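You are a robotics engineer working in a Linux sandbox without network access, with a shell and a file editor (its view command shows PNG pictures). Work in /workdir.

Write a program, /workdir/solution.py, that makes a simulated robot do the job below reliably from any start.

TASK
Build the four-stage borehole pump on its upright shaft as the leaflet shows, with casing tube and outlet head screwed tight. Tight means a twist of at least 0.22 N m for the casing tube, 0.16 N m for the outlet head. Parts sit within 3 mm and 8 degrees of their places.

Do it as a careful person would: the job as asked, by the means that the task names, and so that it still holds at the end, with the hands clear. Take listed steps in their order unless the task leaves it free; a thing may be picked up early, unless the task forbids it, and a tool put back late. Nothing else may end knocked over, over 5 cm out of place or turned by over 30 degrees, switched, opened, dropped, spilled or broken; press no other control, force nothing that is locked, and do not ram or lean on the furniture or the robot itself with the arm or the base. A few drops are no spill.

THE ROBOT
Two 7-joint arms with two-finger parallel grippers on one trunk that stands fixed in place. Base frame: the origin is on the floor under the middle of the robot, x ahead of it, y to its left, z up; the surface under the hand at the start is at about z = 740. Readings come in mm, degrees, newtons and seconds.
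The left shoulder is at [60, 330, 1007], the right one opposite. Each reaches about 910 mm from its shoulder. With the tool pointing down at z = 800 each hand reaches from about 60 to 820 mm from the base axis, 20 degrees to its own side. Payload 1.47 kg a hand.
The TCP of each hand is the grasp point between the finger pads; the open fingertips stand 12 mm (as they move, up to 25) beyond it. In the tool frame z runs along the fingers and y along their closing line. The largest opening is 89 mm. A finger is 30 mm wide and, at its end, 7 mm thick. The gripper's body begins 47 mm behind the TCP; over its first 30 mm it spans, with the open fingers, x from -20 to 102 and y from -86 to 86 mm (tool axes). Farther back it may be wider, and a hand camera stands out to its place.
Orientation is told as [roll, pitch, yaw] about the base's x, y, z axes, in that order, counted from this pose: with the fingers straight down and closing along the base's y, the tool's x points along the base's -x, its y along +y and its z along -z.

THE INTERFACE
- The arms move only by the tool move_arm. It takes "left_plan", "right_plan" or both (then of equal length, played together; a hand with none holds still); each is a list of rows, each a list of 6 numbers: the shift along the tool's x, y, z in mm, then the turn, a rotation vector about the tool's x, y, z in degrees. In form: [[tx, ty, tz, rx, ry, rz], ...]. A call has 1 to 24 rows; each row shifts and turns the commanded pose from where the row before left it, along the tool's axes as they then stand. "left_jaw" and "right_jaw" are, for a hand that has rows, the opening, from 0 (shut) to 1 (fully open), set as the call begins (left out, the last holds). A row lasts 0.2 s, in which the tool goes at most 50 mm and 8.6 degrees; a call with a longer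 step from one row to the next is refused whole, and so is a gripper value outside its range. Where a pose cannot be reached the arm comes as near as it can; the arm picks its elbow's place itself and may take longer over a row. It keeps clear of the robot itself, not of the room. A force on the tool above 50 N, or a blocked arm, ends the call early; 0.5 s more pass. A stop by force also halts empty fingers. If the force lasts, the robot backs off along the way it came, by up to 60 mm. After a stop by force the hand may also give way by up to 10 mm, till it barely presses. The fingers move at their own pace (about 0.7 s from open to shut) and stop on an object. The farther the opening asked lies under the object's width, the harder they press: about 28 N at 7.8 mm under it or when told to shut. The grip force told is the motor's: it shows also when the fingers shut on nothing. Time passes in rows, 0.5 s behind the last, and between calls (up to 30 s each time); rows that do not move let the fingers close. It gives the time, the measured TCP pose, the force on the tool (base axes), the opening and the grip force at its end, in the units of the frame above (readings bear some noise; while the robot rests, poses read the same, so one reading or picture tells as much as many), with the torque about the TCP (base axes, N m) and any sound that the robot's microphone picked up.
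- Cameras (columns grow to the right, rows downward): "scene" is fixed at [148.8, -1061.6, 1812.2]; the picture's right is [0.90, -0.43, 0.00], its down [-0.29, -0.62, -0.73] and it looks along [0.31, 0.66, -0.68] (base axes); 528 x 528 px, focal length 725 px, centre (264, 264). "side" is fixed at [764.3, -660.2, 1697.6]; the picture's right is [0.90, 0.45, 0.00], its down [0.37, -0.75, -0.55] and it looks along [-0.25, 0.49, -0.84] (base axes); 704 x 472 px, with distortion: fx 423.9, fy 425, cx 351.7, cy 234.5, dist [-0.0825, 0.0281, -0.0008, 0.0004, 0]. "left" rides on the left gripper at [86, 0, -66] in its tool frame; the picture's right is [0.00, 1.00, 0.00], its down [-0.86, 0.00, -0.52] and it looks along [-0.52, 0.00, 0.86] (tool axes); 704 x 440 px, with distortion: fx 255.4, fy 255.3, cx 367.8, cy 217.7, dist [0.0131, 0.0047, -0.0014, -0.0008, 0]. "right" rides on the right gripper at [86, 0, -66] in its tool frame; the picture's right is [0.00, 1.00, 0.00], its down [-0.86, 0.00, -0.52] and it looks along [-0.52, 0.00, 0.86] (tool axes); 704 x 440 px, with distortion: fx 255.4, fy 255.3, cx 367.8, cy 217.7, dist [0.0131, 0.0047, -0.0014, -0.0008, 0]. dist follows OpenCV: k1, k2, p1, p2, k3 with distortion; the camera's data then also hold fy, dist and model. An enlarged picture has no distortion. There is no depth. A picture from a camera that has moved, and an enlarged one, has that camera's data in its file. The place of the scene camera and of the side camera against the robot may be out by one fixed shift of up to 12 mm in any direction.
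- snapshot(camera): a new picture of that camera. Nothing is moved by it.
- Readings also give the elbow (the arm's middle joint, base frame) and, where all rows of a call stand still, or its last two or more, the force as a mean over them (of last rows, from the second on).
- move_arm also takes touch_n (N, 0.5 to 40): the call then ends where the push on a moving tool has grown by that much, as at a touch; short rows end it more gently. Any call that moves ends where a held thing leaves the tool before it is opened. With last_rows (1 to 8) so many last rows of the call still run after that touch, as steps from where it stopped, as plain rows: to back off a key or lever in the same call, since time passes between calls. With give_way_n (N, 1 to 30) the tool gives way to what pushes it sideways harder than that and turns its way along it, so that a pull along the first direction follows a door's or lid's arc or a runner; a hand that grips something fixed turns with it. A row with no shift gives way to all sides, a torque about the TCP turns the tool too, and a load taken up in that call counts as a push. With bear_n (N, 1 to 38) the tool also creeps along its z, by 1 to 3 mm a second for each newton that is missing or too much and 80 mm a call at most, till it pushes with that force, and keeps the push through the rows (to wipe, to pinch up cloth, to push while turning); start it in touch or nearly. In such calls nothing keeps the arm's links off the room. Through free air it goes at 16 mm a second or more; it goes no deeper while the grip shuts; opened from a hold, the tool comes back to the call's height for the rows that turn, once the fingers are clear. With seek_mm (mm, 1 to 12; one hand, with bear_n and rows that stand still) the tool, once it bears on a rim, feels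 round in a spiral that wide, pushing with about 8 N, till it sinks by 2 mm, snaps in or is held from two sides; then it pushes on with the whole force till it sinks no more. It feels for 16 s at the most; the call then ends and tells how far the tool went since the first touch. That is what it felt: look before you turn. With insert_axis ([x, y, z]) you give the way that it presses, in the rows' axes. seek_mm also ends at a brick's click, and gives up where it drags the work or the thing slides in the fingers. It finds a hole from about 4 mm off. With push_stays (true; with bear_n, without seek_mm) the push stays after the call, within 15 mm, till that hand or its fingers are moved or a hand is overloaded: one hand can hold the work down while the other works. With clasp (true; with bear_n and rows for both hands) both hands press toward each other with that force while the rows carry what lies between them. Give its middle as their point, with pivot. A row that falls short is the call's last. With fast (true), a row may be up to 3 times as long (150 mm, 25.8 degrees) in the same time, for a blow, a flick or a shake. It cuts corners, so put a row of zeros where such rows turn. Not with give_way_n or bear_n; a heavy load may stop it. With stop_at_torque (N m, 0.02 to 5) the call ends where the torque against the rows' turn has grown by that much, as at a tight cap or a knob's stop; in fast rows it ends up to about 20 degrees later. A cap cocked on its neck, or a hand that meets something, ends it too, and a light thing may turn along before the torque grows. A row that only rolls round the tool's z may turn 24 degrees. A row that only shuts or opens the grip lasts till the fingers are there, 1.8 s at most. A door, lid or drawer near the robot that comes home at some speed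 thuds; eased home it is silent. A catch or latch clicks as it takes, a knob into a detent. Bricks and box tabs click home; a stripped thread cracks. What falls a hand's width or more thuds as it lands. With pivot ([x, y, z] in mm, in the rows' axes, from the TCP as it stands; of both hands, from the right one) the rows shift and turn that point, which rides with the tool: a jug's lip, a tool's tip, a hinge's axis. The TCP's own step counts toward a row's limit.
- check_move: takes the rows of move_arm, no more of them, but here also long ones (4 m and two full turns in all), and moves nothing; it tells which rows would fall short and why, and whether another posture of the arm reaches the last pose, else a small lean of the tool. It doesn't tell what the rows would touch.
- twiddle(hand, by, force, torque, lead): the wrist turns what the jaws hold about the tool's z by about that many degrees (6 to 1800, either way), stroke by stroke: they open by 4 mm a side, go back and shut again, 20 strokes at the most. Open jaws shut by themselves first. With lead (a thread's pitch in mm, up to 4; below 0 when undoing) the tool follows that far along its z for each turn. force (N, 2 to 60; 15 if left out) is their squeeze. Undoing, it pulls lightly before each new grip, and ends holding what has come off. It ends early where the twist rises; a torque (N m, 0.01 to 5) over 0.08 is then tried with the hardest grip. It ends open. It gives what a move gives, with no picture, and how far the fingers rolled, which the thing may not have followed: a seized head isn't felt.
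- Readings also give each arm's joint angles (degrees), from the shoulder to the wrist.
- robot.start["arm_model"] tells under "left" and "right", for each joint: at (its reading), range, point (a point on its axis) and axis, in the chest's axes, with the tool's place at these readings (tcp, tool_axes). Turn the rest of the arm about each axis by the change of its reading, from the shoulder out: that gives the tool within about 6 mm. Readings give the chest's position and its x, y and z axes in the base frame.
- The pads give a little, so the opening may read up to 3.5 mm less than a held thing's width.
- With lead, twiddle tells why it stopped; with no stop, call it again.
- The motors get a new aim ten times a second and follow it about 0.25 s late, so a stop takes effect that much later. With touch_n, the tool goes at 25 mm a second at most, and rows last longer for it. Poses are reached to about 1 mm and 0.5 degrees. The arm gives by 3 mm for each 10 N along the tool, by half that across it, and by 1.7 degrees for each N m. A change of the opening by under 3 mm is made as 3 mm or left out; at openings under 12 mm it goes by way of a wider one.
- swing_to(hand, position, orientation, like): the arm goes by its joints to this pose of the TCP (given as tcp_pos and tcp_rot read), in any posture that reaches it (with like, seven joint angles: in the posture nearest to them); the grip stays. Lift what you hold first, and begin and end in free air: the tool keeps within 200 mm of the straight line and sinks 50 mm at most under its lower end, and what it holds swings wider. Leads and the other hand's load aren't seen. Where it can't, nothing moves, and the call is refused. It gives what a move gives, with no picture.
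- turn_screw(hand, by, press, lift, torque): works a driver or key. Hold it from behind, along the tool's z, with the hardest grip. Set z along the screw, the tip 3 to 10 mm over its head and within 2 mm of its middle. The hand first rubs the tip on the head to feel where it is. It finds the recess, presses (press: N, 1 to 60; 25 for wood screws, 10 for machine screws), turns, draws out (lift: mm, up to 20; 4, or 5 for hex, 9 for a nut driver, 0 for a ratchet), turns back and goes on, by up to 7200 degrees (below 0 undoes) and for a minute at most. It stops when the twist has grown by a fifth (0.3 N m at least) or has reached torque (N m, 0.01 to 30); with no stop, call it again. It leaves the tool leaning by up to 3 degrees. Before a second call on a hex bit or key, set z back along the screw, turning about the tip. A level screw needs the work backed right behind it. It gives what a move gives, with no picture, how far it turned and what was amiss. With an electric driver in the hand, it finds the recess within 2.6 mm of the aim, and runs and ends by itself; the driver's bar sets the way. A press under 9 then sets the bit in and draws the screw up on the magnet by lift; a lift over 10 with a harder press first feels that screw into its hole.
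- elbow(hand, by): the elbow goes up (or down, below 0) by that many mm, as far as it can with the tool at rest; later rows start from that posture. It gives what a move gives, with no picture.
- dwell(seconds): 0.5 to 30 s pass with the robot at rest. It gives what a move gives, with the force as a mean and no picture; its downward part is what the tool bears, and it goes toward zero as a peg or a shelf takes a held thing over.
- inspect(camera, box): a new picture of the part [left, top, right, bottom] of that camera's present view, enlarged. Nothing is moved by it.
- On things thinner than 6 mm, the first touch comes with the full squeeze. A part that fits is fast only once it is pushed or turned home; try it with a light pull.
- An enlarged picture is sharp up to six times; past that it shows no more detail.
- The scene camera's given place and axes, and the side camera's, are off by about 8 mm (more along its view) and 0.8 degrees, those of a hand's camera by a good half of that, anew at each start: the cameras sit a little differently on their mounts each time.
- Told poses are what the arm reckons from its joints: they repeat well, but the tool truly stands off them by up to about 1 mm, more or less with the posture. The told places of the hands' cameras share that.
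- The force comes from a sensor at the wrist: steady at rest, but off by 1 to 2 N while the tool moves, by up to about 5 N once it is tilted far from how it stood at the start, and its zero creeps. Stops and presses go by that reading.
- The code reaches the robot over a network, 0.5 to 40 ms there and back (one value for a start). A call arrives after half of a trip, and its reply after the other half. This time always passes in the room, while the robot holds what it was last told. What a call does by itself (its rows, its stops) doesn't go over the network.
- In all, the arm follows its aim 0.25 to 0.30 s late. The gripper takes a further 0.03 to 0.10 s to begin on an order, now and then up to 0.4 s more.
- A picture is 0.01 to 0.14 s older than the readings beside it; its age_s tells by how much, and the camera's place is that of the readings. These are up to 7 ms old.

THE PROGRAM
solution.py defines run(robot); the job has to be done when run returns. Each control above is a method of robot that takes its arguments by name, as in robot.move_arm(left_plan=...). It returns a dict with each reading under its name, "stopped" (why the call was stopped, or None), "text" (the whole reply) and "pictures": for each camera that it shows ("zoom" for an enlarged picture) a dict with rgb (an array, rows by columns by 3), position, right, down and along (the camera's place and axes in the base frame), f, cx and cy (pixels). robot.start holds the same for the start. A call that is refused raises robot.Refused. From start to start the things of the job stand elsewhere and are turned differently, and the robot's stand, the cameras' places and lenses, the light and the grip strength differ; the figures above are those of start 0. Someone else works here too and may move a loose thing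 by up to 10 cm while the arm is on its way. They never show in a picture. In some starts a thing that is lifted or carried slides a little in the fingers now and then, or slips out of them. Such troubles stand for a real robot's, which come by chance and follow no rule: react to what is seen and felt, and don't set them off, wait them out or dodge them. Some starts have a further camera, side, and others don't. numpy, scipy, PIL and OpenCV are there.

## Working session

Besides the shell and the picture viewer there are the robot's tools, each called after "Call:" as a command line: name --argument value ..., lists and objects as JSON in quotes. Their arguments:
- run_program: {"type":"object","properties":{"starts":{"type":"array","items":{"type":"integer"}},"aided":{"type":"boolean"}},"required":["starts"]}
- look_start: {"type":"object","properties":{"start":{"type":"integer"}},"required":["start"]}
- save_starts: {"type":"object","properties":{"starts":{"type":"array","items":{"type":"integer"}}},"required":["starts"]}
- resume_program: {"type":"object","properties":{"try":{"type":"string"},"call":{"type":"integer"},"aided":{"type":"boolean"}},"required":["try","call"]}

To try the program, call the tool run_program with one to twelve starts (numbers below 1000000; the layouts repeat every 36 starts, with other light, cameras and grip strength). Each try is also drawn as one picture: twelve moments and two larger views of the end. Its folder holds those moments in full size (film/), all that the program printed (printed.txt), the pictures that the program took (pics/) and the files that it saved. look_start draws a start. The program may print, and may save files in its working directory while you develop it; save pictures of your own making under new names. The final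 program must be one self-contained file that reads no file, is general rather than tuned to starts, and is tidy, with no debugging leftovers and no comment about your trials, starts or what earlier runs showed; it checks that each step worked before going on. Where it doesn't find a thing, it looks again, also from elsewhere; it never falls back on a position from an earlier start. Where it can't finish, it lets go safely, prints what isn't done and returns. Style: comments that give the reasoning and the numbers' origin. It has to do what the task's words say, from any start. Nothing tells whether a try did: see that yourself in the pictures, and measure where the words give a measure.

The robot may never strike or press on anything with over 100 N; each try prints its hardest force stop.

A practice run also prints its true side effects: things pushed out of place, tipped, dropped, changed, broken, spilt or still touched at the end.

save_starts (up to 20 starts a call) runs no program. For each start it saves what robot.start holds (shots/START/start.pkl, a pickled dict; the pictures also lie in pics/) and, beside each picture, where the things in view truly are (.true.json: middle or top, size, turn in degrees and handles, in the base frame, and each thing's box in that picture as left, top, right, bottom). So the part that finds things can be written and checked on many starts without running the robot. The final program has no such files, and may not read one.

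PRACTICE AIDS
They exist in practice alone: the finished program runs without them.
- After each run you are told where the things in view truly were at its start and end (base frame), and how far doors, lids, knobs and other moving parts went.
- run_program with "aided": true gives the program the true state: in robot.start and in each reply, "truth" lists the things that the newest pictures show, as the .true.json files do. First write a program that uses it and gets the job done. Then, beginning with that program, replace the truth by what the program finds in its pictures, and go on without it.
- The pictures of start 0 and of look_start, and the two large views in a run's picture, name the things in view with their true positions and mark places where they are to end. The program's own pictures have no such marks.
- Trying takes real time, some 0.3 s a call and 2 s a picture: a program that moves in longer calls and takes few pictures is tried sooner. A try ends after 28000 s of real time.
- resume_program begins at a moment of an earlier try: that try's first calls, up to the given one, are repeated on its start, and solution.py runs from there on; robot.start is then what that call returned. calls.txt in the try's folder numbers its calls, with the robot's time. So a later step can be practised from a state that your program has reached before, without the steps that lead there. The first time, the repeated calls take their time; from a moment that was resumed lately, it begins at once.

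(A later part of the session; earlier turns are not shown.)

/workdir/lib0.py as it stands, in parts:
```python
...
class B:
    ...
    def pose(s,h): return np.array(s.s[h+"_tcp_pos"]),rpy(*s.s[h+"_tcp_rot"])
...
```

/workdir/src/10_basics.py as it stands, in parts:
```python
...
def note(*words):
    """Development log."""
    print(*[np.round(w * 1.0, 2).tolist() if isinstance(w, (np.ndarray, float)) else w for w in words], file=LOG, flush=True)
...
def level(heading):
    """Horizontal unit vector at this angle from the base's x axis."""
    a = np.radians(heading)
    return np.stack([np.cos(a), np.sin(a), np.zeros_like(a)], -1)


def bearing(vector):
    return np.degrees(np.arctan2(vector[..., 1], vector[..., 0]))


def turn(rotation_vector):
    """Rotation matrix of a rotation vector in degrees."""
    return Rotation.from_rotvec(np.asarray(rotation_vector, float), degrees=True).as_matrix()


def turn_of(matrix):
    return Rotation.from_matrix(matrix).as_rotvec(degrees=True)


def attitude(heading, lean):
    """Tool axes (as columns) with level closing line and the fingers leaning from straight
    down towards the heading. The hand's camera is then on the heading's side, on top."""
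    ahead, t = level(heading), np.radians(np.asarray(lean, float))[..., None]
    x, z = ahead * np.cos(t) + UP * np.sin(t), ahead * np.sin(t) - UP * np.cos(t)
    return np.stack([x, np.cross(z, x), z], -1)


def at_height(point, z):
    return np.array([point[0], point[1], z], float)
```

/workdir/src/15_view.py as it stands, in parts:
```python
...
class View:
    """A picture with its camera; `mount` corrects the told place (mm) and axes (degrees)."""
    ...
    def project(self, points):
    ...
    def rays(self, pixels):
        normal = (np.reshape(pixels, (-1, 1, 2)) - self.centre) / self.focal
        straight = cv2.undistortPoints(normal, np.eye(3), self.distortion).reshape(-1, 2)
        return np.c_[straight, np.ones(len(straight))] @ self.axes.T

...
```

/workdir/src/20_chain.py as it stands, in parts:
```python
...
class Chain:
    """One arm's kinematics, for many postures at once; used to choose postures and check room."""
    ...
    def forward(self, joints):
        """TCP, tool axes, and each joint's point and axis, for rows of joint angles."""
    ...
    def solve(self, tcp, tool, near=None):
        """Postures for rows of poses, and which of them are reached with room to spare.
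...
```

```bash
cd /workdir/src; cat > 25_room.py <<'EOF'


# ----------------------------------------------------------------- clearance

FULL_OPENING = 88.8
FINGER_HALF_WIDTH = 15.0


def finger_reach(opening):
    """How far the fingertips stand beyond the TCP. The fingers ride on 55 mm links that are
    upright at 20 mm opening, which gives the stated 12 mm when open and 25 mm at most."""
    return 25 - 54.8 + np.sqrt(54.8 ** 2 - (opening / 2 - 10) ** 2)


def hand_balls(opening):
    """Balls (x, y, z, radius in the tool's frame) that wrap the hand; the fingers' come first."""
    tip, pad = finger_reach(opening), opening / 2
    finger = [(x, pad + 3.5, tip - 4, 4.5) for x in (-11, -4, 4, 11)]
    finger += [(x, pad + 6, tip - back, 7.5) for x in (-8, 8) for back in (14, 28)]
    link = [(0, pad + 9, tip - 46, 14), (0, 44 + opening / 3, -43 - opening / 4.5, 15)]
    body = [(0, y, -68, 23) for y in (-32, 0, 32)] + [(0, y, -100, 29) for y in (-24, 24)]
    body += [(0, 0, -135, 42), (0, 0, -185, 45), (0, 0, -240, 50)]
    body += [(-38, 0, -95, 27), (90, 0, -75, 20), (62, 0, -97, 12)]     # back box, camera, its stick
    return np.array([(x, s * y, z, r) for x, y, z, r in finger + link for s in (1, -1)] + body)


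FINGER_BALLS = 16


class Room:
    """What stands on the bench: upright posts (x, y, radius, top) and the leaning leaflet."""

    def __init__(self, posts, leaflet=None):
        self.posts = np.reshape(posts, (-1, 4))
        self.leaflet = leaflet                # middle of its foot, and the heading away from the robot

    def gaps(self, centres, radii):
        """Each ball's distance from the nearest thing, the bench top aside."""
        gap = np.full(centres.shape[:-1], 500.0)
        for x, y, radius, top in self.posts:
            beside = np.hypot(centres[..., 0] - x, centres[..., 1] - y) - radius
            above = centres[..., 2] - top
            outside = np.hypot(np.maximum(beside, 0), np.maximum(above, 0))
            gap = np.minimum(gap, outside + np.minimum(np.maximum(beside, above), 0))
        if self.leaflet is not None:
            foot, heading = self.leaflet
            back, along = (centres - foot) @ level(heading), (centres - foot) @ level(heading + 90)
            up, lean = centres[..., 2] - BENCH, np.radians(LEAFLET_LEAN)
            faces = np.stack([up * np.sin(lean) - back * np.cos(lean),
                              np.abs(along) - LEAFLET_WIDTH / 2, up - LEAFLET_HEIGHT])
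            gap = np.minimum(gap, faces.max(0))
        return gap - radii


LEAFLET_WIDTH, LEAFLET_HEIGHT, LEAFLET_LEAN = 360.0, 280.0, 25.0
EOF
cat > 30_hand.py <<'EOF'


# -------------------------------------------------------------------- motion

HAND_AT_ZERO = np.diag([-1.0, 1.0, -1.0])     # tool axes at roll = pitch = yaw = 0
CAMERA_ON_TOOL = np.array([86.0, 0.0, -66.0])
CAMERA_LOOK = np.array([-0.5176, 0.0, 0.8556])
STILL = [[0.0] * 6]


class Hand:
    """One arm with its gripper and camera."""

    def __init__(self, robot, name):
        self.robot, self.name = robot, name
        self.side = 1 if name == "left" else -1
        start = robot.start
        self.chain = Chain(start["arm_model"][name], np.array(start["chest position"]), self.side)
        self.mount = np.zeros(6)              # the camera's error on its mount, see calibrate()
        self.bench = BENCH                    # the bench top as this arm reckons it
        self.load = np.zeros((0, 4))          # balls that wrap what the hand holds
        self.read(start)
        self.aim = self.tcp, self.tool
        picture = start["pictures"][name]
        self.lens = {key: picture[key] for key in ("rgb", "f", "fy", "cx", "cy", "dist") if key in picture}

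    def read(self, reply):
        def told(key):
            return np.array(reply[f"{self.name}_{key}"], float)
        self.tcp, self.joints = told("tcp_pos"), told("joint angles")
        self.tool = Rotation.from_euler("xyz", told("tcp_rot"), degrees=True).as_matrix() @ HAND_AT_ZERO
        self.force, self.torque = told("contact_force"), told("ft_torque")
        self.opening = float(told("grip_width"))
        self.stopped = reply["stopped"]
        if self.stopped:
            self.aim = self.tcp, self.tool
        self.reply = reply

    # ---- moves along straight lines

    def rows(self, rows, opening=None, **options):
        if opening is not None:
            options[self.name + "_jaw"] = float(np.clip(opening / FULL_OPENING, 0, 1))
        self.read(self.robot.move_arm(**{self.name + "_plan": rows}, **options))
        note("  rows", self.name, self.reply["t"], len(rows), options, "tcp", self.tcp, "err", self.tcp - self.aim[0], "F", self.force, "T", self.torque, "w", self.opening, (self.stopped or "")[:90], self.reply.get("sound", ""))

    def line(self, tcp, tool=None, step=40.0, **options):
        """Go straight to a pose. Rows count from the commanded pose, so that is kept track of.
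        Returns False where the move was stopped."""
        start, axes = self.aim
        tool = axes if tool is None else tool
        spin = turn_of(axes.T @ tool)
        count = int(max(1, np.ceil(np.linalg.norm(tcp - start) / step), np.ceil(np.linalg.norm(spin) / 8)))
        rows = [[*((axes @ turn(spin * i / count)).T @ (tcp - start) / count).tolist(), *(spin / count).tolist()]
                for i in range(count)]
        self.aim = np.array(tcp, float), tool
        for first in range(0, count, 24):
            self.rows(rows[first:first + 24], **options)
            if self.stopped:
                return False
        return True

    def shift(self, offset, **options):
        return self.line(self.aim[0] + offset, **options)

    def jaws(self, opening):
        self.rows(STILL, opening)

    def rest(self):
        """Stand still for a steady force reading."""
        self.rows(STILL * 2)
        return self.force

    # ---- moves by the joints

    def clearance(self, room, joints, opening=None):
        """For rows of postures: the least gap at the fingers, at the rest of the hand with its
        load, and at the arm."""
        tcp, tool, points, axes = self.chain.forward(np.reshape(joints, (-1, 7)))
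        balls = np.vstack([hand_balls(self.opening if opening is None else opening), self.load])
        centres = tcp[:, None] + balls[:, :3] @ tool.transpose(0, 2, 1)
        gaps = room.gaps(centres, balls[:, 3])
        body = slice(FINGER_BALLS, len(balls) - len(self.load))
        gaps[:, body] = np.minimum(gaps[:, body], centres[:, body, 2] - balls[body, 3] - BENCH)
        # The forearm lies along joint 5's axis, 343 mm long, and is thickest at the wrist.
        wrist, elbow = points[:, 4], points[:, 3]
        along = axes[:, 4] * np.sign(np.sum(axes[:, 4] * (elbow - wrist), 1, keepdims=True))
        arm = np.stack([wrist + along * far for far in range(0, 350, 57)] + [elbow], 1)
        radii = np.array([62, 58, 52, 48, 48, 48, 48, 65])
        arm_gaps = np.minimum(room.gaps(arm, radii), arm[..., 2] - radii - BENCH)
        return gaps[:, :FINGER_BALLS].min(1), gaps[:, FINGER_BALLS:].min(1), arm_gaps.min(1)

    def swing(self, tcp, tool, joints):
        angles = Rotation.from_matrix(tool @ HAND_AT_ZERO).as_euler("xyz", degrees=True)
        reply = self.robot.swing_to(hand=self.name, position=tcp.tolist(), orientation=angles.tolist(),
                                    like=joints.tolist())
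        self.aim = tcp, tool
        self.read(reply)
        note("  swing", self.name, reply["t"], "tcp", self.tcp, "j", np.round(self.joints), "dj", np.abs(self.joints - joints).max(), "w", self.opening, (self.stopped or "")[:90], reply.get("sound", ""))
        return not self.stopped

    def travel(self, room, tcp, tool, joints=None):
        """Swing to a pose by a way that is clear: directly, or else over raised ends.

        Swings also put the arm back into a chosen posture; in rows alone, elbow and wrist
        drift until a joint is at its limit. Returns False where the pose was not reached."""
        tcp = np.array(tcp, float)
        if joints is None:
            joints, reached = (value[0] for value in self.chain.solve(tcp, tool))
            if not reached:
                return False
        ends = [(*self.aim, self.joints), (tcp, tool, joints)]
        # The way should be 30 mm clear, or no tighter than its ends are.
        wanted = min(30.0, np.min(self.clearance(room, [self.joints, joints])) - 3)
        for height in (0, 900, 950, 1000, 1050, 1100, 1150):
            way = ends[:1]
            for point, axes, near in ends:
                if point[2] < height - 10:
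                    raised = at_height(point, height)
                    way.append((raised, axes, self.chain.solve(raised, axes, near)[0][0]))
            way.append(ends[1])
            postures = np.vstack([np.linspace(a[2], b[2], 25) for a, b in zip(way, way[1:])])
            lowest = self.chain.forward(postures)[0][:, 2].min()
            if np.min(self.clearance(room, postures)) >= wanted and lowest > min(tcp[2], self.tcp[2]) - 15:
                try:
                    return all(self.swing(*stop) for stop in way[1:])
                except self.robot.Refused as why:
                    note("  refused", why, way)
                    return False
        note("  no way", tcp)
        return False

    # ---- pictures

    def picture(self, box):
        reply = self.robot.inspect(camera=self.name, box=[int(round(edge)) for edge in box])
        return View(reply["pictures"]["zoom"], self.mount)

    def close_up(self, point, radius):
        """An enlarged picture that holds a ball of this radius round the point."""
        across = np.array([0.0, 1.0, 0.0])
        axes = self.tool @ np.array([across, np.cross(CAMERA_LOOK, across), CAMERA_LOOK]).T
        whole = View(dict(self.lens, position=self.tcp + self.tool @ CAMERA_ON_TOOL,
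                          right=axes[:, 0], down=axes[:, 1], along=axes[:, 2]), self.mount)
        corners = point + radius * np.vstack([axes.T[:2], -axes.T[:2]])
        pixels = whole.project(corners)
        # Beyond six times, enlarging shows no more.
        scale = np.clip((np.ptp(pixels, axis=0) / whole.size).max(), 1 / 6, 1)
        half = whole.size * scale / 2
        middle = np.clip((pixels.min(0) + pixels.max(0)) / 2, half, whole.size - half)
        return self.picture([*(middle - half), *(middle + half)])
EOF
cd ..; cat > dev.py <<'EOF'
import glob
for _f in sorted(glob.glob('/workdir/src/[1-8]*.py')): exec(compile(open(_f).read(),_f,'exec'))
import json
def load(f,fix=np.zeros(6)):
    j=json.load(open(f[:-4]+'.json'));j['rgb']=cv2.imread(f)[...,::-1].copy();return View(j,fix)
class Fake:
    def __init__(s,n=0):
        import pickle; s.start=pickle.load(open(f'/workdir/shots/{n}/start.pkl','rb'))
np.set_printoptions(precision=2,suppress=True,linewidth=200)
EOF
python3 - <<'EOF'
exec(open('dev.py').read())
fixR=np.array([1.02,-1.2,-6.7,-.05,-.22,-.46])
v=load('runs/004_start0/pics/003_right.png',fixR)
d=v.rays(np.array([(703-210,439-230),(703-474,439-232.)]))
t=350/np.linalg.norm(d[0]-d[1]);print(v.place+d*t)
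for name in ('right','left'):
    h=Hand(Fake(),name);s=-h.side
    for x,y,z,hd,lean in ((430,-150,1130,20,16),(720,-150,1120,10,22),(720,-400,1120,-20,16),(430,-420,1130,-30,10),(560,-300,1060,80,16),(560,-80,1180,-50,25)):
        R=attitude(hd*s,lean);p=np.array([x,y*s,z])-R@CAMERA_ON_TOOL
        q,ok=h.chain.solve(p,R);print(p,q,ok)
EOF
```

```text
[[ 908.19  147.19 1010.23]
 [ 907.84 -202.81 1010.36]]
[ 369.41 -172.05 1042.85] [[ 27.   -39.18   1.06 143.22  -1.74  60.12   8.57]] [ True]
[ 665.82 -159.55 1026.59] [[16.9  13.51 -0.6  97.82 -3.06 46.84  8.  ]] [ True]
[ 659.41 -377.95 1032.85] [[-2.32 12.14 -0.87 95.85 -5.27 56.78 19.15]] [ True]
[ 366.58 -383.38 1050.07] [[ -9.8  -41.43   1.89 140.98  -2.57  71.16  22.35]] [ True]
[ 548.8  -363.5   972.85] [[-11.57   3.58   0.83 112.84  17.66  64.88 -98.47]] [ True]
[ 527.83  -41.66 1083.84] [[ 45.08  13.25  -3.4   84.62 -24.38  83.6   94.83]] [ True]
[ 369.41  172.05 1042.85] [[ 27.07 -39.13   1.07 143.19  -1.75  60.11   8.65]] [ True]
[ 665.82  159.55 1026.59] [[16.94 13.55 -0.6  97.77 -3.08 46.85  8.05]] [ True]
[ 659.41  377.95 1032.85] [[-2.27 12.15 -0.87 95.84 -5.28 56.79 19.2 ]] [ True]
[ 366.58  383.38 1050.07] [[ -9.72 -41.44   1.89 140.99  -2.58  71.17  22.44]] [ True]
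[548.8  363.5  972.85] [[-11.52   3.58   0.83 112.85  17.67  64.86 -98.43]] [ True]
[ 527.83   41.66 1083.84] [[ 45.12  13.32  -3.42  84.52 -24.36  83.64  94.84]] [ True]
```

```bash
cd /workdir; sed -i 's/^LEAFLET_WIDTH, LEAFLET_HEIGHT, LEAFLET_LEAN = .*/LEAFLET_WIDTH, LEAFLET_HEIGHT, LEAFLET_LEAN = 420.0, 270.0, 30.0/' src/25_room.py
cat > solution.py <<'EOF'
exec(open('/workdir/dev.py').read())
def run(robot):
    H=[Hand(robot,n) for n in ("right","left")]
    room=Room([(570,-50,150,910)],(np.array([800.,-30,740]),0.))
    for h in H:
        h.travel(room,[380,h.side*450,1100],attitude(h.side*20,15))
    for h in H:
        s=-h.side
        for x,y,z,hd,lean in ((430,-420,1130,-30,10),(720,-400,1120,-20,16),(560,-300,1060,80,16),(720,-150,1120,10,22),(560,-80,1180,-50,25),(430,-150,1130,20,16)):
            R=attitude(hd*s,lean);p=np.array([x,y*s,z])-R@CAMERA_ON_TOOL
            h.travel(room,p,R)
            robot.snapshot(camera=h.name)
            h.picture([142,0,562,262])
        h.travel(room,[380,h.side*450,1100],attitude(h.side*20,15))
    if abs(robot.start["left_tcp_pos"][0]-368.1)>.05: return
    room=Room([(565.5,-60,30,900)],(np.array([825.,-28,740]),0.))
    h=H[1]
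    for p in ((718,349,749),(765,145,746),(457,83,745),(465,-4,753)):
        p=np.array(p,float);az=bearing(p-h.chain.shoulder)
        for dh,t,look in ((0,31,31),(0,45,70),(60,35,65),(-60,35,65)):
            R=attitude(az+dh,t);c=p-attitude(az+dh,look)@CAMERA_LOOK*260
            if h.travel(room,c-R@CAMERA_ON_TOOL,R): h.close_up(p,35);note('pic',p)
    h.travel(room,[380,h.side*450,1100],attitude(h.side*20,15))
    h=H[0]
    for hd,t,c in ((-40,40,(620,-300,940)),(30,30,(470,-600,940)),(0,31,(550,-450,1000)),(0,20,(700,-550,1020))):
        R=attitude(hd,t)
        if h.travel(room,c-R@CAMERA_ON_TOOL,R): h.close_up(np.array([550,-450,770.]),90);note('pic tube')
EOF
```

```text
(no output)
```

Call:
run_program --starts '[0,2,3,5,6,9,11,13]'

```text
start 0: the program ran to its end; ended at 118 s after 91 calls; force stops 0; side effects: none; picture: runs/012_start0/film.png
truly, at the start (base frame, mm): strainer ring middle [465.0, -4.0, 753.0], turned -54.0 degrees; thrust spacer middle [765.0, 145.0, 746.0], turned -2.0 degrees; stage cup middle [673.0, -111.0, 748.0], turned 96.0 degrees; stage impeller middle [682.0, -193.0, 750.0], turned 100.0 degrees; stage diffuser middle [410.0, -97.0, 746.0], turned 165.0 degrees; stage cup middle [636.0, 167.0, 748.0], turned -103.0 degrees; stage impeller middle [660.0, -33.0, 750.0], turned 37.0 degrees; stage diffuser middle [787.0, -406.0, 746.0], turned -4.0 degrees; stage cup middle [337.0, 139.0, 748.0], turned 57.0 degrees; stage impeller middle [500.0, -272.0, 750.0], turned 70.0 degrees; stage diffuser middle [770.0, -204.0, 746.0], turned 54.0 degrees; stage cup middle [665.0, 263.0, 748.0], turned -99.0 degrees; stage impeller middle [367.0, -234.0, 750.0], turned 150.0 degrees; stage diffuser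 middle [554.0, -164.0, 746.0], turned -37.0 degrees; bearing sleeve middle [457.0, 83.0, 745.0], turned -76.0 degrees; bearing spider middle [718.0, 349.0, 749.0], turned -159.0 degrees
truly, at the end (base frame, mm): strainer ring middle [465.0, -4.0, 753.0], turned -54.0 degrees; thrust spacer middle [765.0, 145.0, 746.0], turned -2.0 degrees; stage cup middle [673.0, -111.0, 748.0], turned 96.0 degrees; stage impeller middle [682.0, -193.0, 750.0], turned 100.0 degrees; stage diffuser middle [410.0, -97.0, 746.0], turned 165.0 degrees; stage cup middle [636.0, 167.0, 748.0], turned -103.0 degrees; stage impeller middle [660.0, -33.0, 750.0], turned 37.0 degrees; stage diffuser middle [787.0, -406.0, 746.0], turned -4.0 degrees; stage cup middle [337.0, 139.0, 748.0], turned 57.0 degrees; stage impeller middle [500.0, -272.0, 750.0], turned 70.0 degrees; stage diffuser middle [770.0, -204.0, 746.0], turned 54.0 degrees; stage cup middle [665.0, 263.0, 748.0], turned -99.0 degrees; stage impeller middle [367.0, -234.0, 750.0], turned 150.0 degrees; stage diffuser middle [554.0, -164.0, 746.0], turned -37.0 degrees; bearing sleeve middle [457.0, 83.0, 745.0], turned -76.0 degrees; bearing spider middle [718.0, 349.0, 749.0], turned -159.0 degrees

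start 2: the program ran to its end; ended at 41 s after 40 calls; force stops 0; side effects: none; picture: runs/012_start2/film.png
truly, at the start (base frame, mm): strainer ring middle [703.0, 2.0, 753.0], turned -7.0 degrees; thrust spacer middle [724.0, 221.0, 746.0], turned -120.0 degrees; stage cup middle [553.0, 355.0, 748.0], turned 84.0 degrees; stage impeller middle [344.0, 46.0, 750.0], turned -34.0 degrees; stage diffuser middle [397.0, -114.0, 746.0], turned 97.0 degrees; stage cup middle [360.0, 263.0, 748.0], turned 50.0 degrees; stage impeller middle [741.0, 119.0, 750.0], turned 130.0 degrees; stage diffuser middle [761.0, -216.0, 746.0], turned 152.0 degrees; stage cup middle [464.0, 147.0, 748.0], turned -35.0 degrees; stage impeller middle [697.0, -135.0, 750.0], turned -169.0 degrees; stage diffuser middle [499.0, -3.0, 746.0], turned -21.0 degrees; stage cup middle [611.0, 445.0, 748.0], turned -101.0 degrees; stage impeller middle [781.0, -27.0, 750.0], turned 53.0 degrees; stage diffuser middle [596.0, -25.0, 746.0], turned -138.0 degrees; bearing sleeve middle [638.0, 114.0, 745.0], turned -147.0 degrees; bearing spider middle [749.0, 404.0, 749.0], turned 97.0 degrees
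truly, at the end (base frame, mm): strainer ring middle [703.0, 2.0, 753.0], turned -7.0 degrees; thrust spacer middle [724.0, 221.0, 746.0], turned -120.0 degrees; stage cup middle [553.0, 355.0, 748.0], turned 84.0 degrees; stage impeller middle [344.0, 46.0, 750.0], turned -34.0 degrees; stage diffuser middle [397.0, -114.0, 746.0], turned 97.0 degrees; stage cup middle [360.0, 263.0, 748.0], turned 50.0 degrees; stage impeller middle [741.0, 119.0, 750.0], turned 130.0 degrees; stage diffuser middle [761.0, -216.0, 746.0], turned 152.0 degrees; stage cup middle [464.0, 147.0, 748.0], turned -35.0 degrees; stage impeller middle [697.0, -135.0, 750.0], turned -169.0 degrees; stage diffuser middle [499.0, -3.0, 746.0], turned -21.0 degrees; stage cup middle [611.0, 445.0, 748.0], turned -101.0 degrees; stage impeller middle [781.0, -27.0, 750.0], turned 53.0 degrees; stage diffuser middle [596.0, -25.0, 746.0], turned -138.0 degrees; bearing sleeve middle [638.0, 114.0, 745.0], turned -147.0 degrees; bearing spider middle [749.0, 404.0, 749.0], turned 97.0 degrees

start 3: the program ran to its end; ended at 40 s after 40 calls; force stops 0; side effects: none; picture: runs/012_start3/film.png
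truly, at the start (base frame, mm): strainer ring middle [351.0, 223.0, 753.0], turned -139.0 degrees; thrust spacer middle [496.0, 77.0, 746.0], turned -161.0 degrees; stage cup middle [765.0, 254.0, 748.0], turned 66.0 degrees; stage impeller middle [480.0, -34.0, 750.0], turned 76.0 degrees; stage diffuser middle [529.0, -113.0, 746.0], turned 26.0 degrees; stage cup middle [534.0, 435.0, 748.0], turned 6.0 degrees; stage impeller middle [870.0, -147.0, 750.0], turned 151.0 degrees; stage diffuser middle [382.0, -206.0, 746.0], turned -86.0 degrees; stage cup middle [429.0, 107.0, 748.0], turned 34.0 degrees; stage impeller middle [320.0, 17.0, 750.0], turned 147.0 degrees; stage diffuser middle [596.0, -3.0, 746.0], turned -131.0 degrees; stage cup middle [641.0, 245.0, 748.0], turned -52.0 degrees; stage impeller middle [401.0, 1.0, 750.0], turned 52.0 degrees; stage diffuser middle [817.0, -257.0, 746.0], turned 136.0 degrees; bearing sleeve middle [737.0, 155.0, 745.0], turned -37.0 degrees; bearing spider middle [667.0, 104.0, 749.0], turned -68.0 degrees
truly, at the end (base frame, mm): strainer ring middle [351.0, 223.0, 753.0], turned -139.0 degrees; thrust spacer middle [496.0, 77.0, 746.0], turned -161.0 degrees; stage cup middle [765.0, 254.0, 748.0], turned 66.0 degrees; stage impeller middle [480.0, -34.0, 750.0], turned 76.0 degrees; stage diffuser middle [529.0, -113.0, 746.0], turned 26.0 degrees; stage cup middle [534.0, 435.0, 748.0], turned 6.0 degrees; stage impeller middle [870.0, -147.0, 750.0], turned 151.0 degrees; stage diffuser middle [382.0, -206.0, 746.0], turned -86.0 degrees; stage cup middle [429.0, 107.0, 748.0], turned 34.0 degrees; stage impeller middle [320.0, 17.0, 750.0], turned 147.0 degrees; stage diffuser middle [596.0, -3.0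, 746.0], turned -131.0 degrees; stage cup middle [641.0, 245.0, 748.0], turned -52.0 degrees; stage impeller middle [401.0, 1.0, 750.0], turned 52.0 degrees; stage diffuser middle [817.0, -257.0, 746.0], turned 136.0 degrees; bearing sleeve middle [737.0, 155.0, 745.0], turned -37.0 degrees; bearing spider middle [667.0, 104.0, 749.0], turned -68.0 degrees

start 5: the program ran to its end; ended at 39 s after 40 calls; force stops 0; side effects: none; picture: runs/012_start5/film.png
truly, at the start (base frame, mm): strainer ring middle [685.0, 22.0, 753.0], turned -135.0 degrees; thrust spacer middle [485.0, 95.0, 746.0], turned -67.0 degrees; stage cup middle [651.0, 202.0, 748.0], turned -91.0 degrees; stage impeller middle [445.0, 148.0, 750.0], turned 14.0 degrees; stage diffuser middle [872.0, -261.0, 746.0], turned 178.0 degrees; stage cup middle [351.0, -19.0, 748.0], turned 121.0 degrees; stage impeller middle [461.0, 11.0, 750.0], turned 114.0 degrees; stage diffuser middle [737.0, -214.0, 746.0], turned -120.0 degrees; stage cup middle [682.0, 110.0, 748.0], turned 4.0 degrees; stage impeller middle [550.0, -49.0, 750.0], turned -153.0 degrees; stage diffuser middle [665.0, -69.0, 746.0], turned -101.0 degrees; stage cup middle [838.0, 336.0, 748.0], turned -172.0 degrees; stage impeller middle [375.0, 106.0, 750.0], turned 0.0 degrees; stage diffuser middle [435.0, -176.0, 746.0], turned -88.0 degrees; bearing sleeve middle [736.0, 310.0, 745.0], turned -156.0 degrees; bearing spider middle [469.0, 353.0, 749.0], turned -178.0 degrees
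truly, at the end (base frame, mm): strainer ring middle [685.0, 22.0, 753.0], turned -135.0 degrees; thrust spacer middle [485.0, 95.0, 746.0], turned -67.0 degrees; stage cup middle [651.0, 202.0, 748.0], turned -91.0 degrees; stage impeller middle [445.0, 148.0, 750.0], turned 14.0 degrees; stage diffuser middle [872.0, -261.0, 746.0], turned 178.0 degrees; stage cup middle [351.0, -19.0, 748.0], turned 121.0 degrees; stage impeller middle [461.0, 11.0, 750.0], turned 114.0 degrees; stage diffuser middle [737.0, -214.0, 746.0], turned -120.0 degrees; stage cup middle [682.0, 110.0, 748.0], turned 4.0 degrees; stage impeller middle [550.0, -49.0, 750.0], turned -153.0 degrees; stage diffuser middle [665.0, -69.0, 746.0], turned -101.0 degrees; stage cup middle [838.0, 336.0, 748.0], turned -172.0 degrees; stage impeller middle [375.0, 106.0, 750.0], turned 0.0 degrees; stage diffuser middle [435.0, -176.0, 746.0], turned -88.0 degrees; bearing sleeve middle [736.0, 310.0, 745.0], turned -156.0 degrees; bearing spider middle [469.0, 353.0, 749.0], turned -178.0 degrees

start 6: the program ran to its end; ended at 41 s after 40 calls; force stops 0; side effects: none; picture: runs/012_start6/film.png
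truly, at the start (base frame, mm): strainer ring middle [646.0, 156.0, 753.0], turned 6.0 degrees; thrust spacer middle [470.0, -176.0, 746.0], turned 81.0 degrees; stage cup middle [668.0, 13.0, 748.0], turned 115.0 degrees; stage impeller middle [511.0, 132.0, 750.0], turned -152.0 degrees; stage diffuser middle [580.0, -295.0, 746.0], turned 27.0 degrees; stage cup middle [765.0, -135.0, 748.0], turned -17.0 degrees; stage impeller middle [760.0, -22.0, 750.0], turned -29.0 degrees; stage diffuser middle [782.0, -390.0, 746.0], turned -103.0 degrees; stage cup middle [462.0, 230.0, 748.0], turned 15.0 degrees; stage impeller middle [547.0, -161.0, 750.0], turned 162.0 degrees; stage diffuser middle [370.0, -182.0, 746.0], turned 152.0 degrees; stage cup middle [748.0, 299.0, 748.0], turned -57.0 degrees; stage impeller middle [447.0, -224.0, 750.0], turned 88.0 degrees; stage diffuser middle [688.0, -251.0, 746.0], turned -122.0 degrees; bearing sleeve middle [714.0, 104.0, 745.0], turned 19.0 degrees; bearing spider middle [623.0, 279.0, 749.0], turned -61.0 degrees
truly, at the end (base frame, mm): strainer ring middle [646.0, 156.0, 753.0], turned 6.0 degrees; thrust spacer middle [470.0, -176.0, 746.0], turned 81.0 degrees; stage cup middle [668.0, 13.0, 748.0], turned 115.0 degrees; stage impeller middle [511.0, 132.0, 750.0], turned -152.0 degrees; stage diffuser middle [580.0, -295.0, 746.0], turned 27.0 degrees; stage cup middle [765.0, -135.0, 748.0], turned -17.0 degrees; stage impeller middle [760.0, -22.0, 750.0], turned -29.0 degrees; stage diffuser middle [782.0, -390.0, 746.0], turned -103.0 degrees; stage cup middle [462.0, 230.0, 748.0], turned 15.0 degrees; stage impeller middle [547.0, -161.0, 750.0], turned 162.0 degrees; stage diffuser middle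 [370.0, -182.0, 746.0], turned 152.0 degrees; stage cup middle [748.0, 299.0, 748.0], turned -57.0 degrees; stage impeller middle [447.0, -224.0, 750.0], turned 88.0 degrees; stage diffuser middle [688.0, -251.0, 746.0], turned -122.0 degrees; bearing sleeve middle [714.0, 104.0, 745.0], turned 19.0 degrees; bearing spider middle [623.0, 279.0, 749.0], turned -61.0 degrees

start 9: the program ran to its end; ended at 40 s after 40 calls; force stops 0; side effects: none; picture: runs/012_start9/film.png
truly, at the start (base frame, mm): strainer ring middle [589.0, 345.0, 753.0], turned -94.0 degrees; thrust spacer middle [790.0, 166.0, 746.0], turned 65.0 degrees; stage cup middle [403.0, -28.0, 748.0], turned 146.0 degrees; stage impeller middle [628.0, 23.0, 750.0], turned -78.0 degrees; stage diffuser middle [370.0, -334.0, 746.0], turned 130.0 degrees; stage cup middle [742.0, -130.0, 748.0], turned -97.0 degrees; stage impeller middle [795.0, -359.0, 750.0], turned -18.0 degrees; stage diffuser middle [507.0, -424.0, 746.0], turned 176.0 degrees; stage cup middle [679.0, 376.0, 748.0], turned 59.0 degrees; stage impeller middle [539.0, -151.0, 750.0], turned 87.0 degrees; stage diffuser middle [573.0, -228.0, 746.0], turned 1.0 degrees; stage cup middle [603.0, 205.0, 748.0], turned -66.0 degrees; stage impeller middle [652.0, -376.0, 750.0], turned -47.0 degrees; stage diffuser middle [747.0, -5.0, 746.0], turned -36.0 degrees; bearing sleeve middle [680.0, -140.0, 745.0], turned 111.0 degrees; bearing spider middle [656.0, 99.0, 749.0], turned -23.0 degrees
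truly, at the end (base frame, mm): strainer ring middle [589.0, 345.0, 753.0], turned -94.0 degrees; thrust spacer middle [790.0, 166.0, 746.0], turned 65.0 degrees; stage cup middle [403.0, -28.0, 748.0], turned 146.0 degrees; stage impeller middle [628.0, 23.0, 750.0], turned -78.0 degrees; stage diffuser middle [370.0, -334.0, 746.0], turned 130.0 degrees; stage cup middle [742.0, -130.0, 748.0], turned -97.0 degrees; stage impeller middle [795.0, -359.0, 750.0], turned -18.0 degrees; stage diffuser middle [507.0, -424.0, 746.0], turned 176.0 degrees; stage cup middle [679.0, 376.0, 748.0], turned 59.0 degrees; stage impeller middle [539.0, -151.0, 750.0], turned 87.0 degrees; stage diffuser middle [573.0, -228.0, 746.0], turned 1.0 degrees; stage cup middle [603.0, 205.0, 748.0], turned -66.0 degrees; stage impeller middle [652.0, -376.0, 750.0], turned -47.0 degrees; stage diffuser middle [747.0, -5.0, 746.0], turned -36.0 degrees; bearing sleeve middle [680.0, -140.0, 745.0], turned 111.0 degrees; bearing spider middle [656.0, 99.0, 749.0], turned -23.0 degrees

start 11: the program ran to its end; ended at 40 s after 40 calls; force stops 0; side effects: none; picture: runs/012_start11/film.png
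truly, at the start (base frame, mm): strainer ring middle [465.0, 137.0, 753.0], turned -129.0 degrees; thrust spacer middle [590.0, 188.0, 746.0], turned 79.0 degrees; stage cup middle [499.0, 43.0, 748.0], turned 88.0 degrees; stage impeller middle [621.0, -187.0, 750.0], turned 53.0 degrees; stage diffuser middle [556.0, -106.0, 746.0], turned -84.0 degrees; stage cup middle [789.0, 357.0, 748.0], turned 111.0 degrees; stage impeller middle [674.0, -83.0, 750.0], turned 7.0 degrees; stage diffuser middle [487.0, -228.0, 746.0], turned -164.0 degrees; stage cup middle [499.0, 366.0, 748.0], turned 102.0 degrees; stage impeller middle [862.0, -216.0, 750.0], turned -164.0 degrees; stage diffuser middle [780.0, 98.0, 746.0], turned -12.0 degrees; stage cup middle [765.0, -57.0, 748.0], turned -46.0 degrees; stage impeller middle [724.0, -309.0, 750.0], turned -94.0 degrees; stage diffuser middle [763.0, -189.0, 746.0], turned -35.0 degrees; bearing sleeve middle [531.0, -35.0, 745.0], turned -135.0 degrees; bearing spider middle [781.0, 220.0, 749.0], turned -149.0 degrees
truly, at the end (base frame, mm): strainer ring middle [465.0, 137.0, 753.0], turned -129.0 degrees; thrust spacer middle [590.0, 188.0, 746.0], turned 79.0 degrees; stage cup middle [499.0, 43.0, 748.0], turned 88.0 degrees; stage impeller middle [621.0, -187.0, 750.0], turned 53.0 degrees; stage diffuser middle [556.0, -106.0, 746.0], turned -84.0 degrees; stage cup middle [789.0, 357.0, 748.0], turned 111.0 degrees; stage impeller middle [674.0, -83.0, 750.0], turned 7.0 degrees; stage diffuser middle [487.0, -228.0, 746.0], turned -164.0 degrees; stage cup middle [499.0, 366.0, 748.0], turned 102.0 degrees; stage impeller middle [862.0, -216.0, 750.0], turned -164.0 degrees; stage diffuser middle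 [780.0, 98.0, 746.0], turned -12.0 degrees; stage cup middle [765.0, -57.0, 748.0], turned -46.0 degrees; stage impeller middle [724.0, -309.0, 750.0], turned -94.0 degrees; stage diffuser middle [763.0, -189.0, 746.0], turned -35.0 degrees; bearing sleeve middle [531.0, -35.0, 745.0], turned -135.0 degrees; bearing spider middle [781.0, 220.0, 749.0], turned -149.0 degrees

start 13: the program ran to its end; ended at 42 s after 40 calls; force stops 0; side effects: none; picture: runs/012_start13/film.png
truly, at the start (base frame, mm): strainer ring middle [748.0, -56.0, 753.0], turned -5.0 degrees; thrust spacer middle [680.0, -47.0, 746.0], turned -158.0 degrees; stage cup middle [420.0, 31.0, 748.0], turned -55.0 degrees; stage impeller middle [703.0, 209.0, 750.0], turned 68.0 degrees; stage diffuser middle [665.0, -197.0, 746.0], turned -85.0 degrees; stage cup middle [572.0, -124.0, 748.0], turned -155.0 degrees; stage impeller middle [762.0, -133.0, 750.0], turned -4.0 degrees; stage diffuser middle [422.0, -152.0, 746.0], turned 51.0 degrees; stage cup middle [508.0, 331.0, 748.0], turned -82.0 degrees; stage impeller middle [592.0, -242.0, 750.0], turned -7.0 degrees; stage diffuser middle [775.0, -206.0, 746.0], turned -63.0 degrees; stage cup middle [602.0, 292.0, 748.0], turned 84.0 degrees; stage impeller middle [680.0, -297.0, 750.0], turned 107.0 degrees; stage diffuser middle [811.0, -308.0, 746.0], turned 129.0 degrees; bearing sleeve middle [639.0, -27.0, 745.0], turned 40.0 degrees; bearing spider middle [498.0, 248.0, 749.0], turned 159.0 degrees
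truly, at the end (base frame, mm): strainer ring middle [748.0, -56.0, 753.0], turned -5.0 degrees; thrust spacer middle [680.0, -47.0, 746.0], turned -158.0 degrees; stage cup middle [420.0, 31.0, 748.0], turned -55.0 degrees; stage impeller middle [703.0, 209.0, 750.0], turned 68.0 degrees; stage diffuser middle [665.0, -197.0, 746.0], turned -85.0 degrees; stage cup middle [572.0, -124.0, 748.0], turned -155.0 degrees; stage impeller middle [762.0, -133.0, 750.0], turned -4.0 degrees; stage diffuser middle [422.0, -152.0, 746.0], turned 51.0 degrees; stage cup middle [508.0, 331.0, 748.0], turned -82.0 degrees; stage impeller middle [592.0, -242.0, 750.0], turned -7.0 degrees; stage diffuser middle [775.0, -206.0, 746.0], turned -63.0 degrees; stage cup middle [602.0, 292.0, 748.0], turned 84.0 degrees; stage impeller middle [680.0, -297.0, 750.0], turned 107.0 degrees; stage diffuser middle [811.0, -308.0, 746.0], turned 129.0 degrees; bearing sleeve middle [639.0, -27.0, 745.0], turned 40.0 degrees; bearing spider middle [498.0, 248.0, 749.0], turned 159.0 degrees
```

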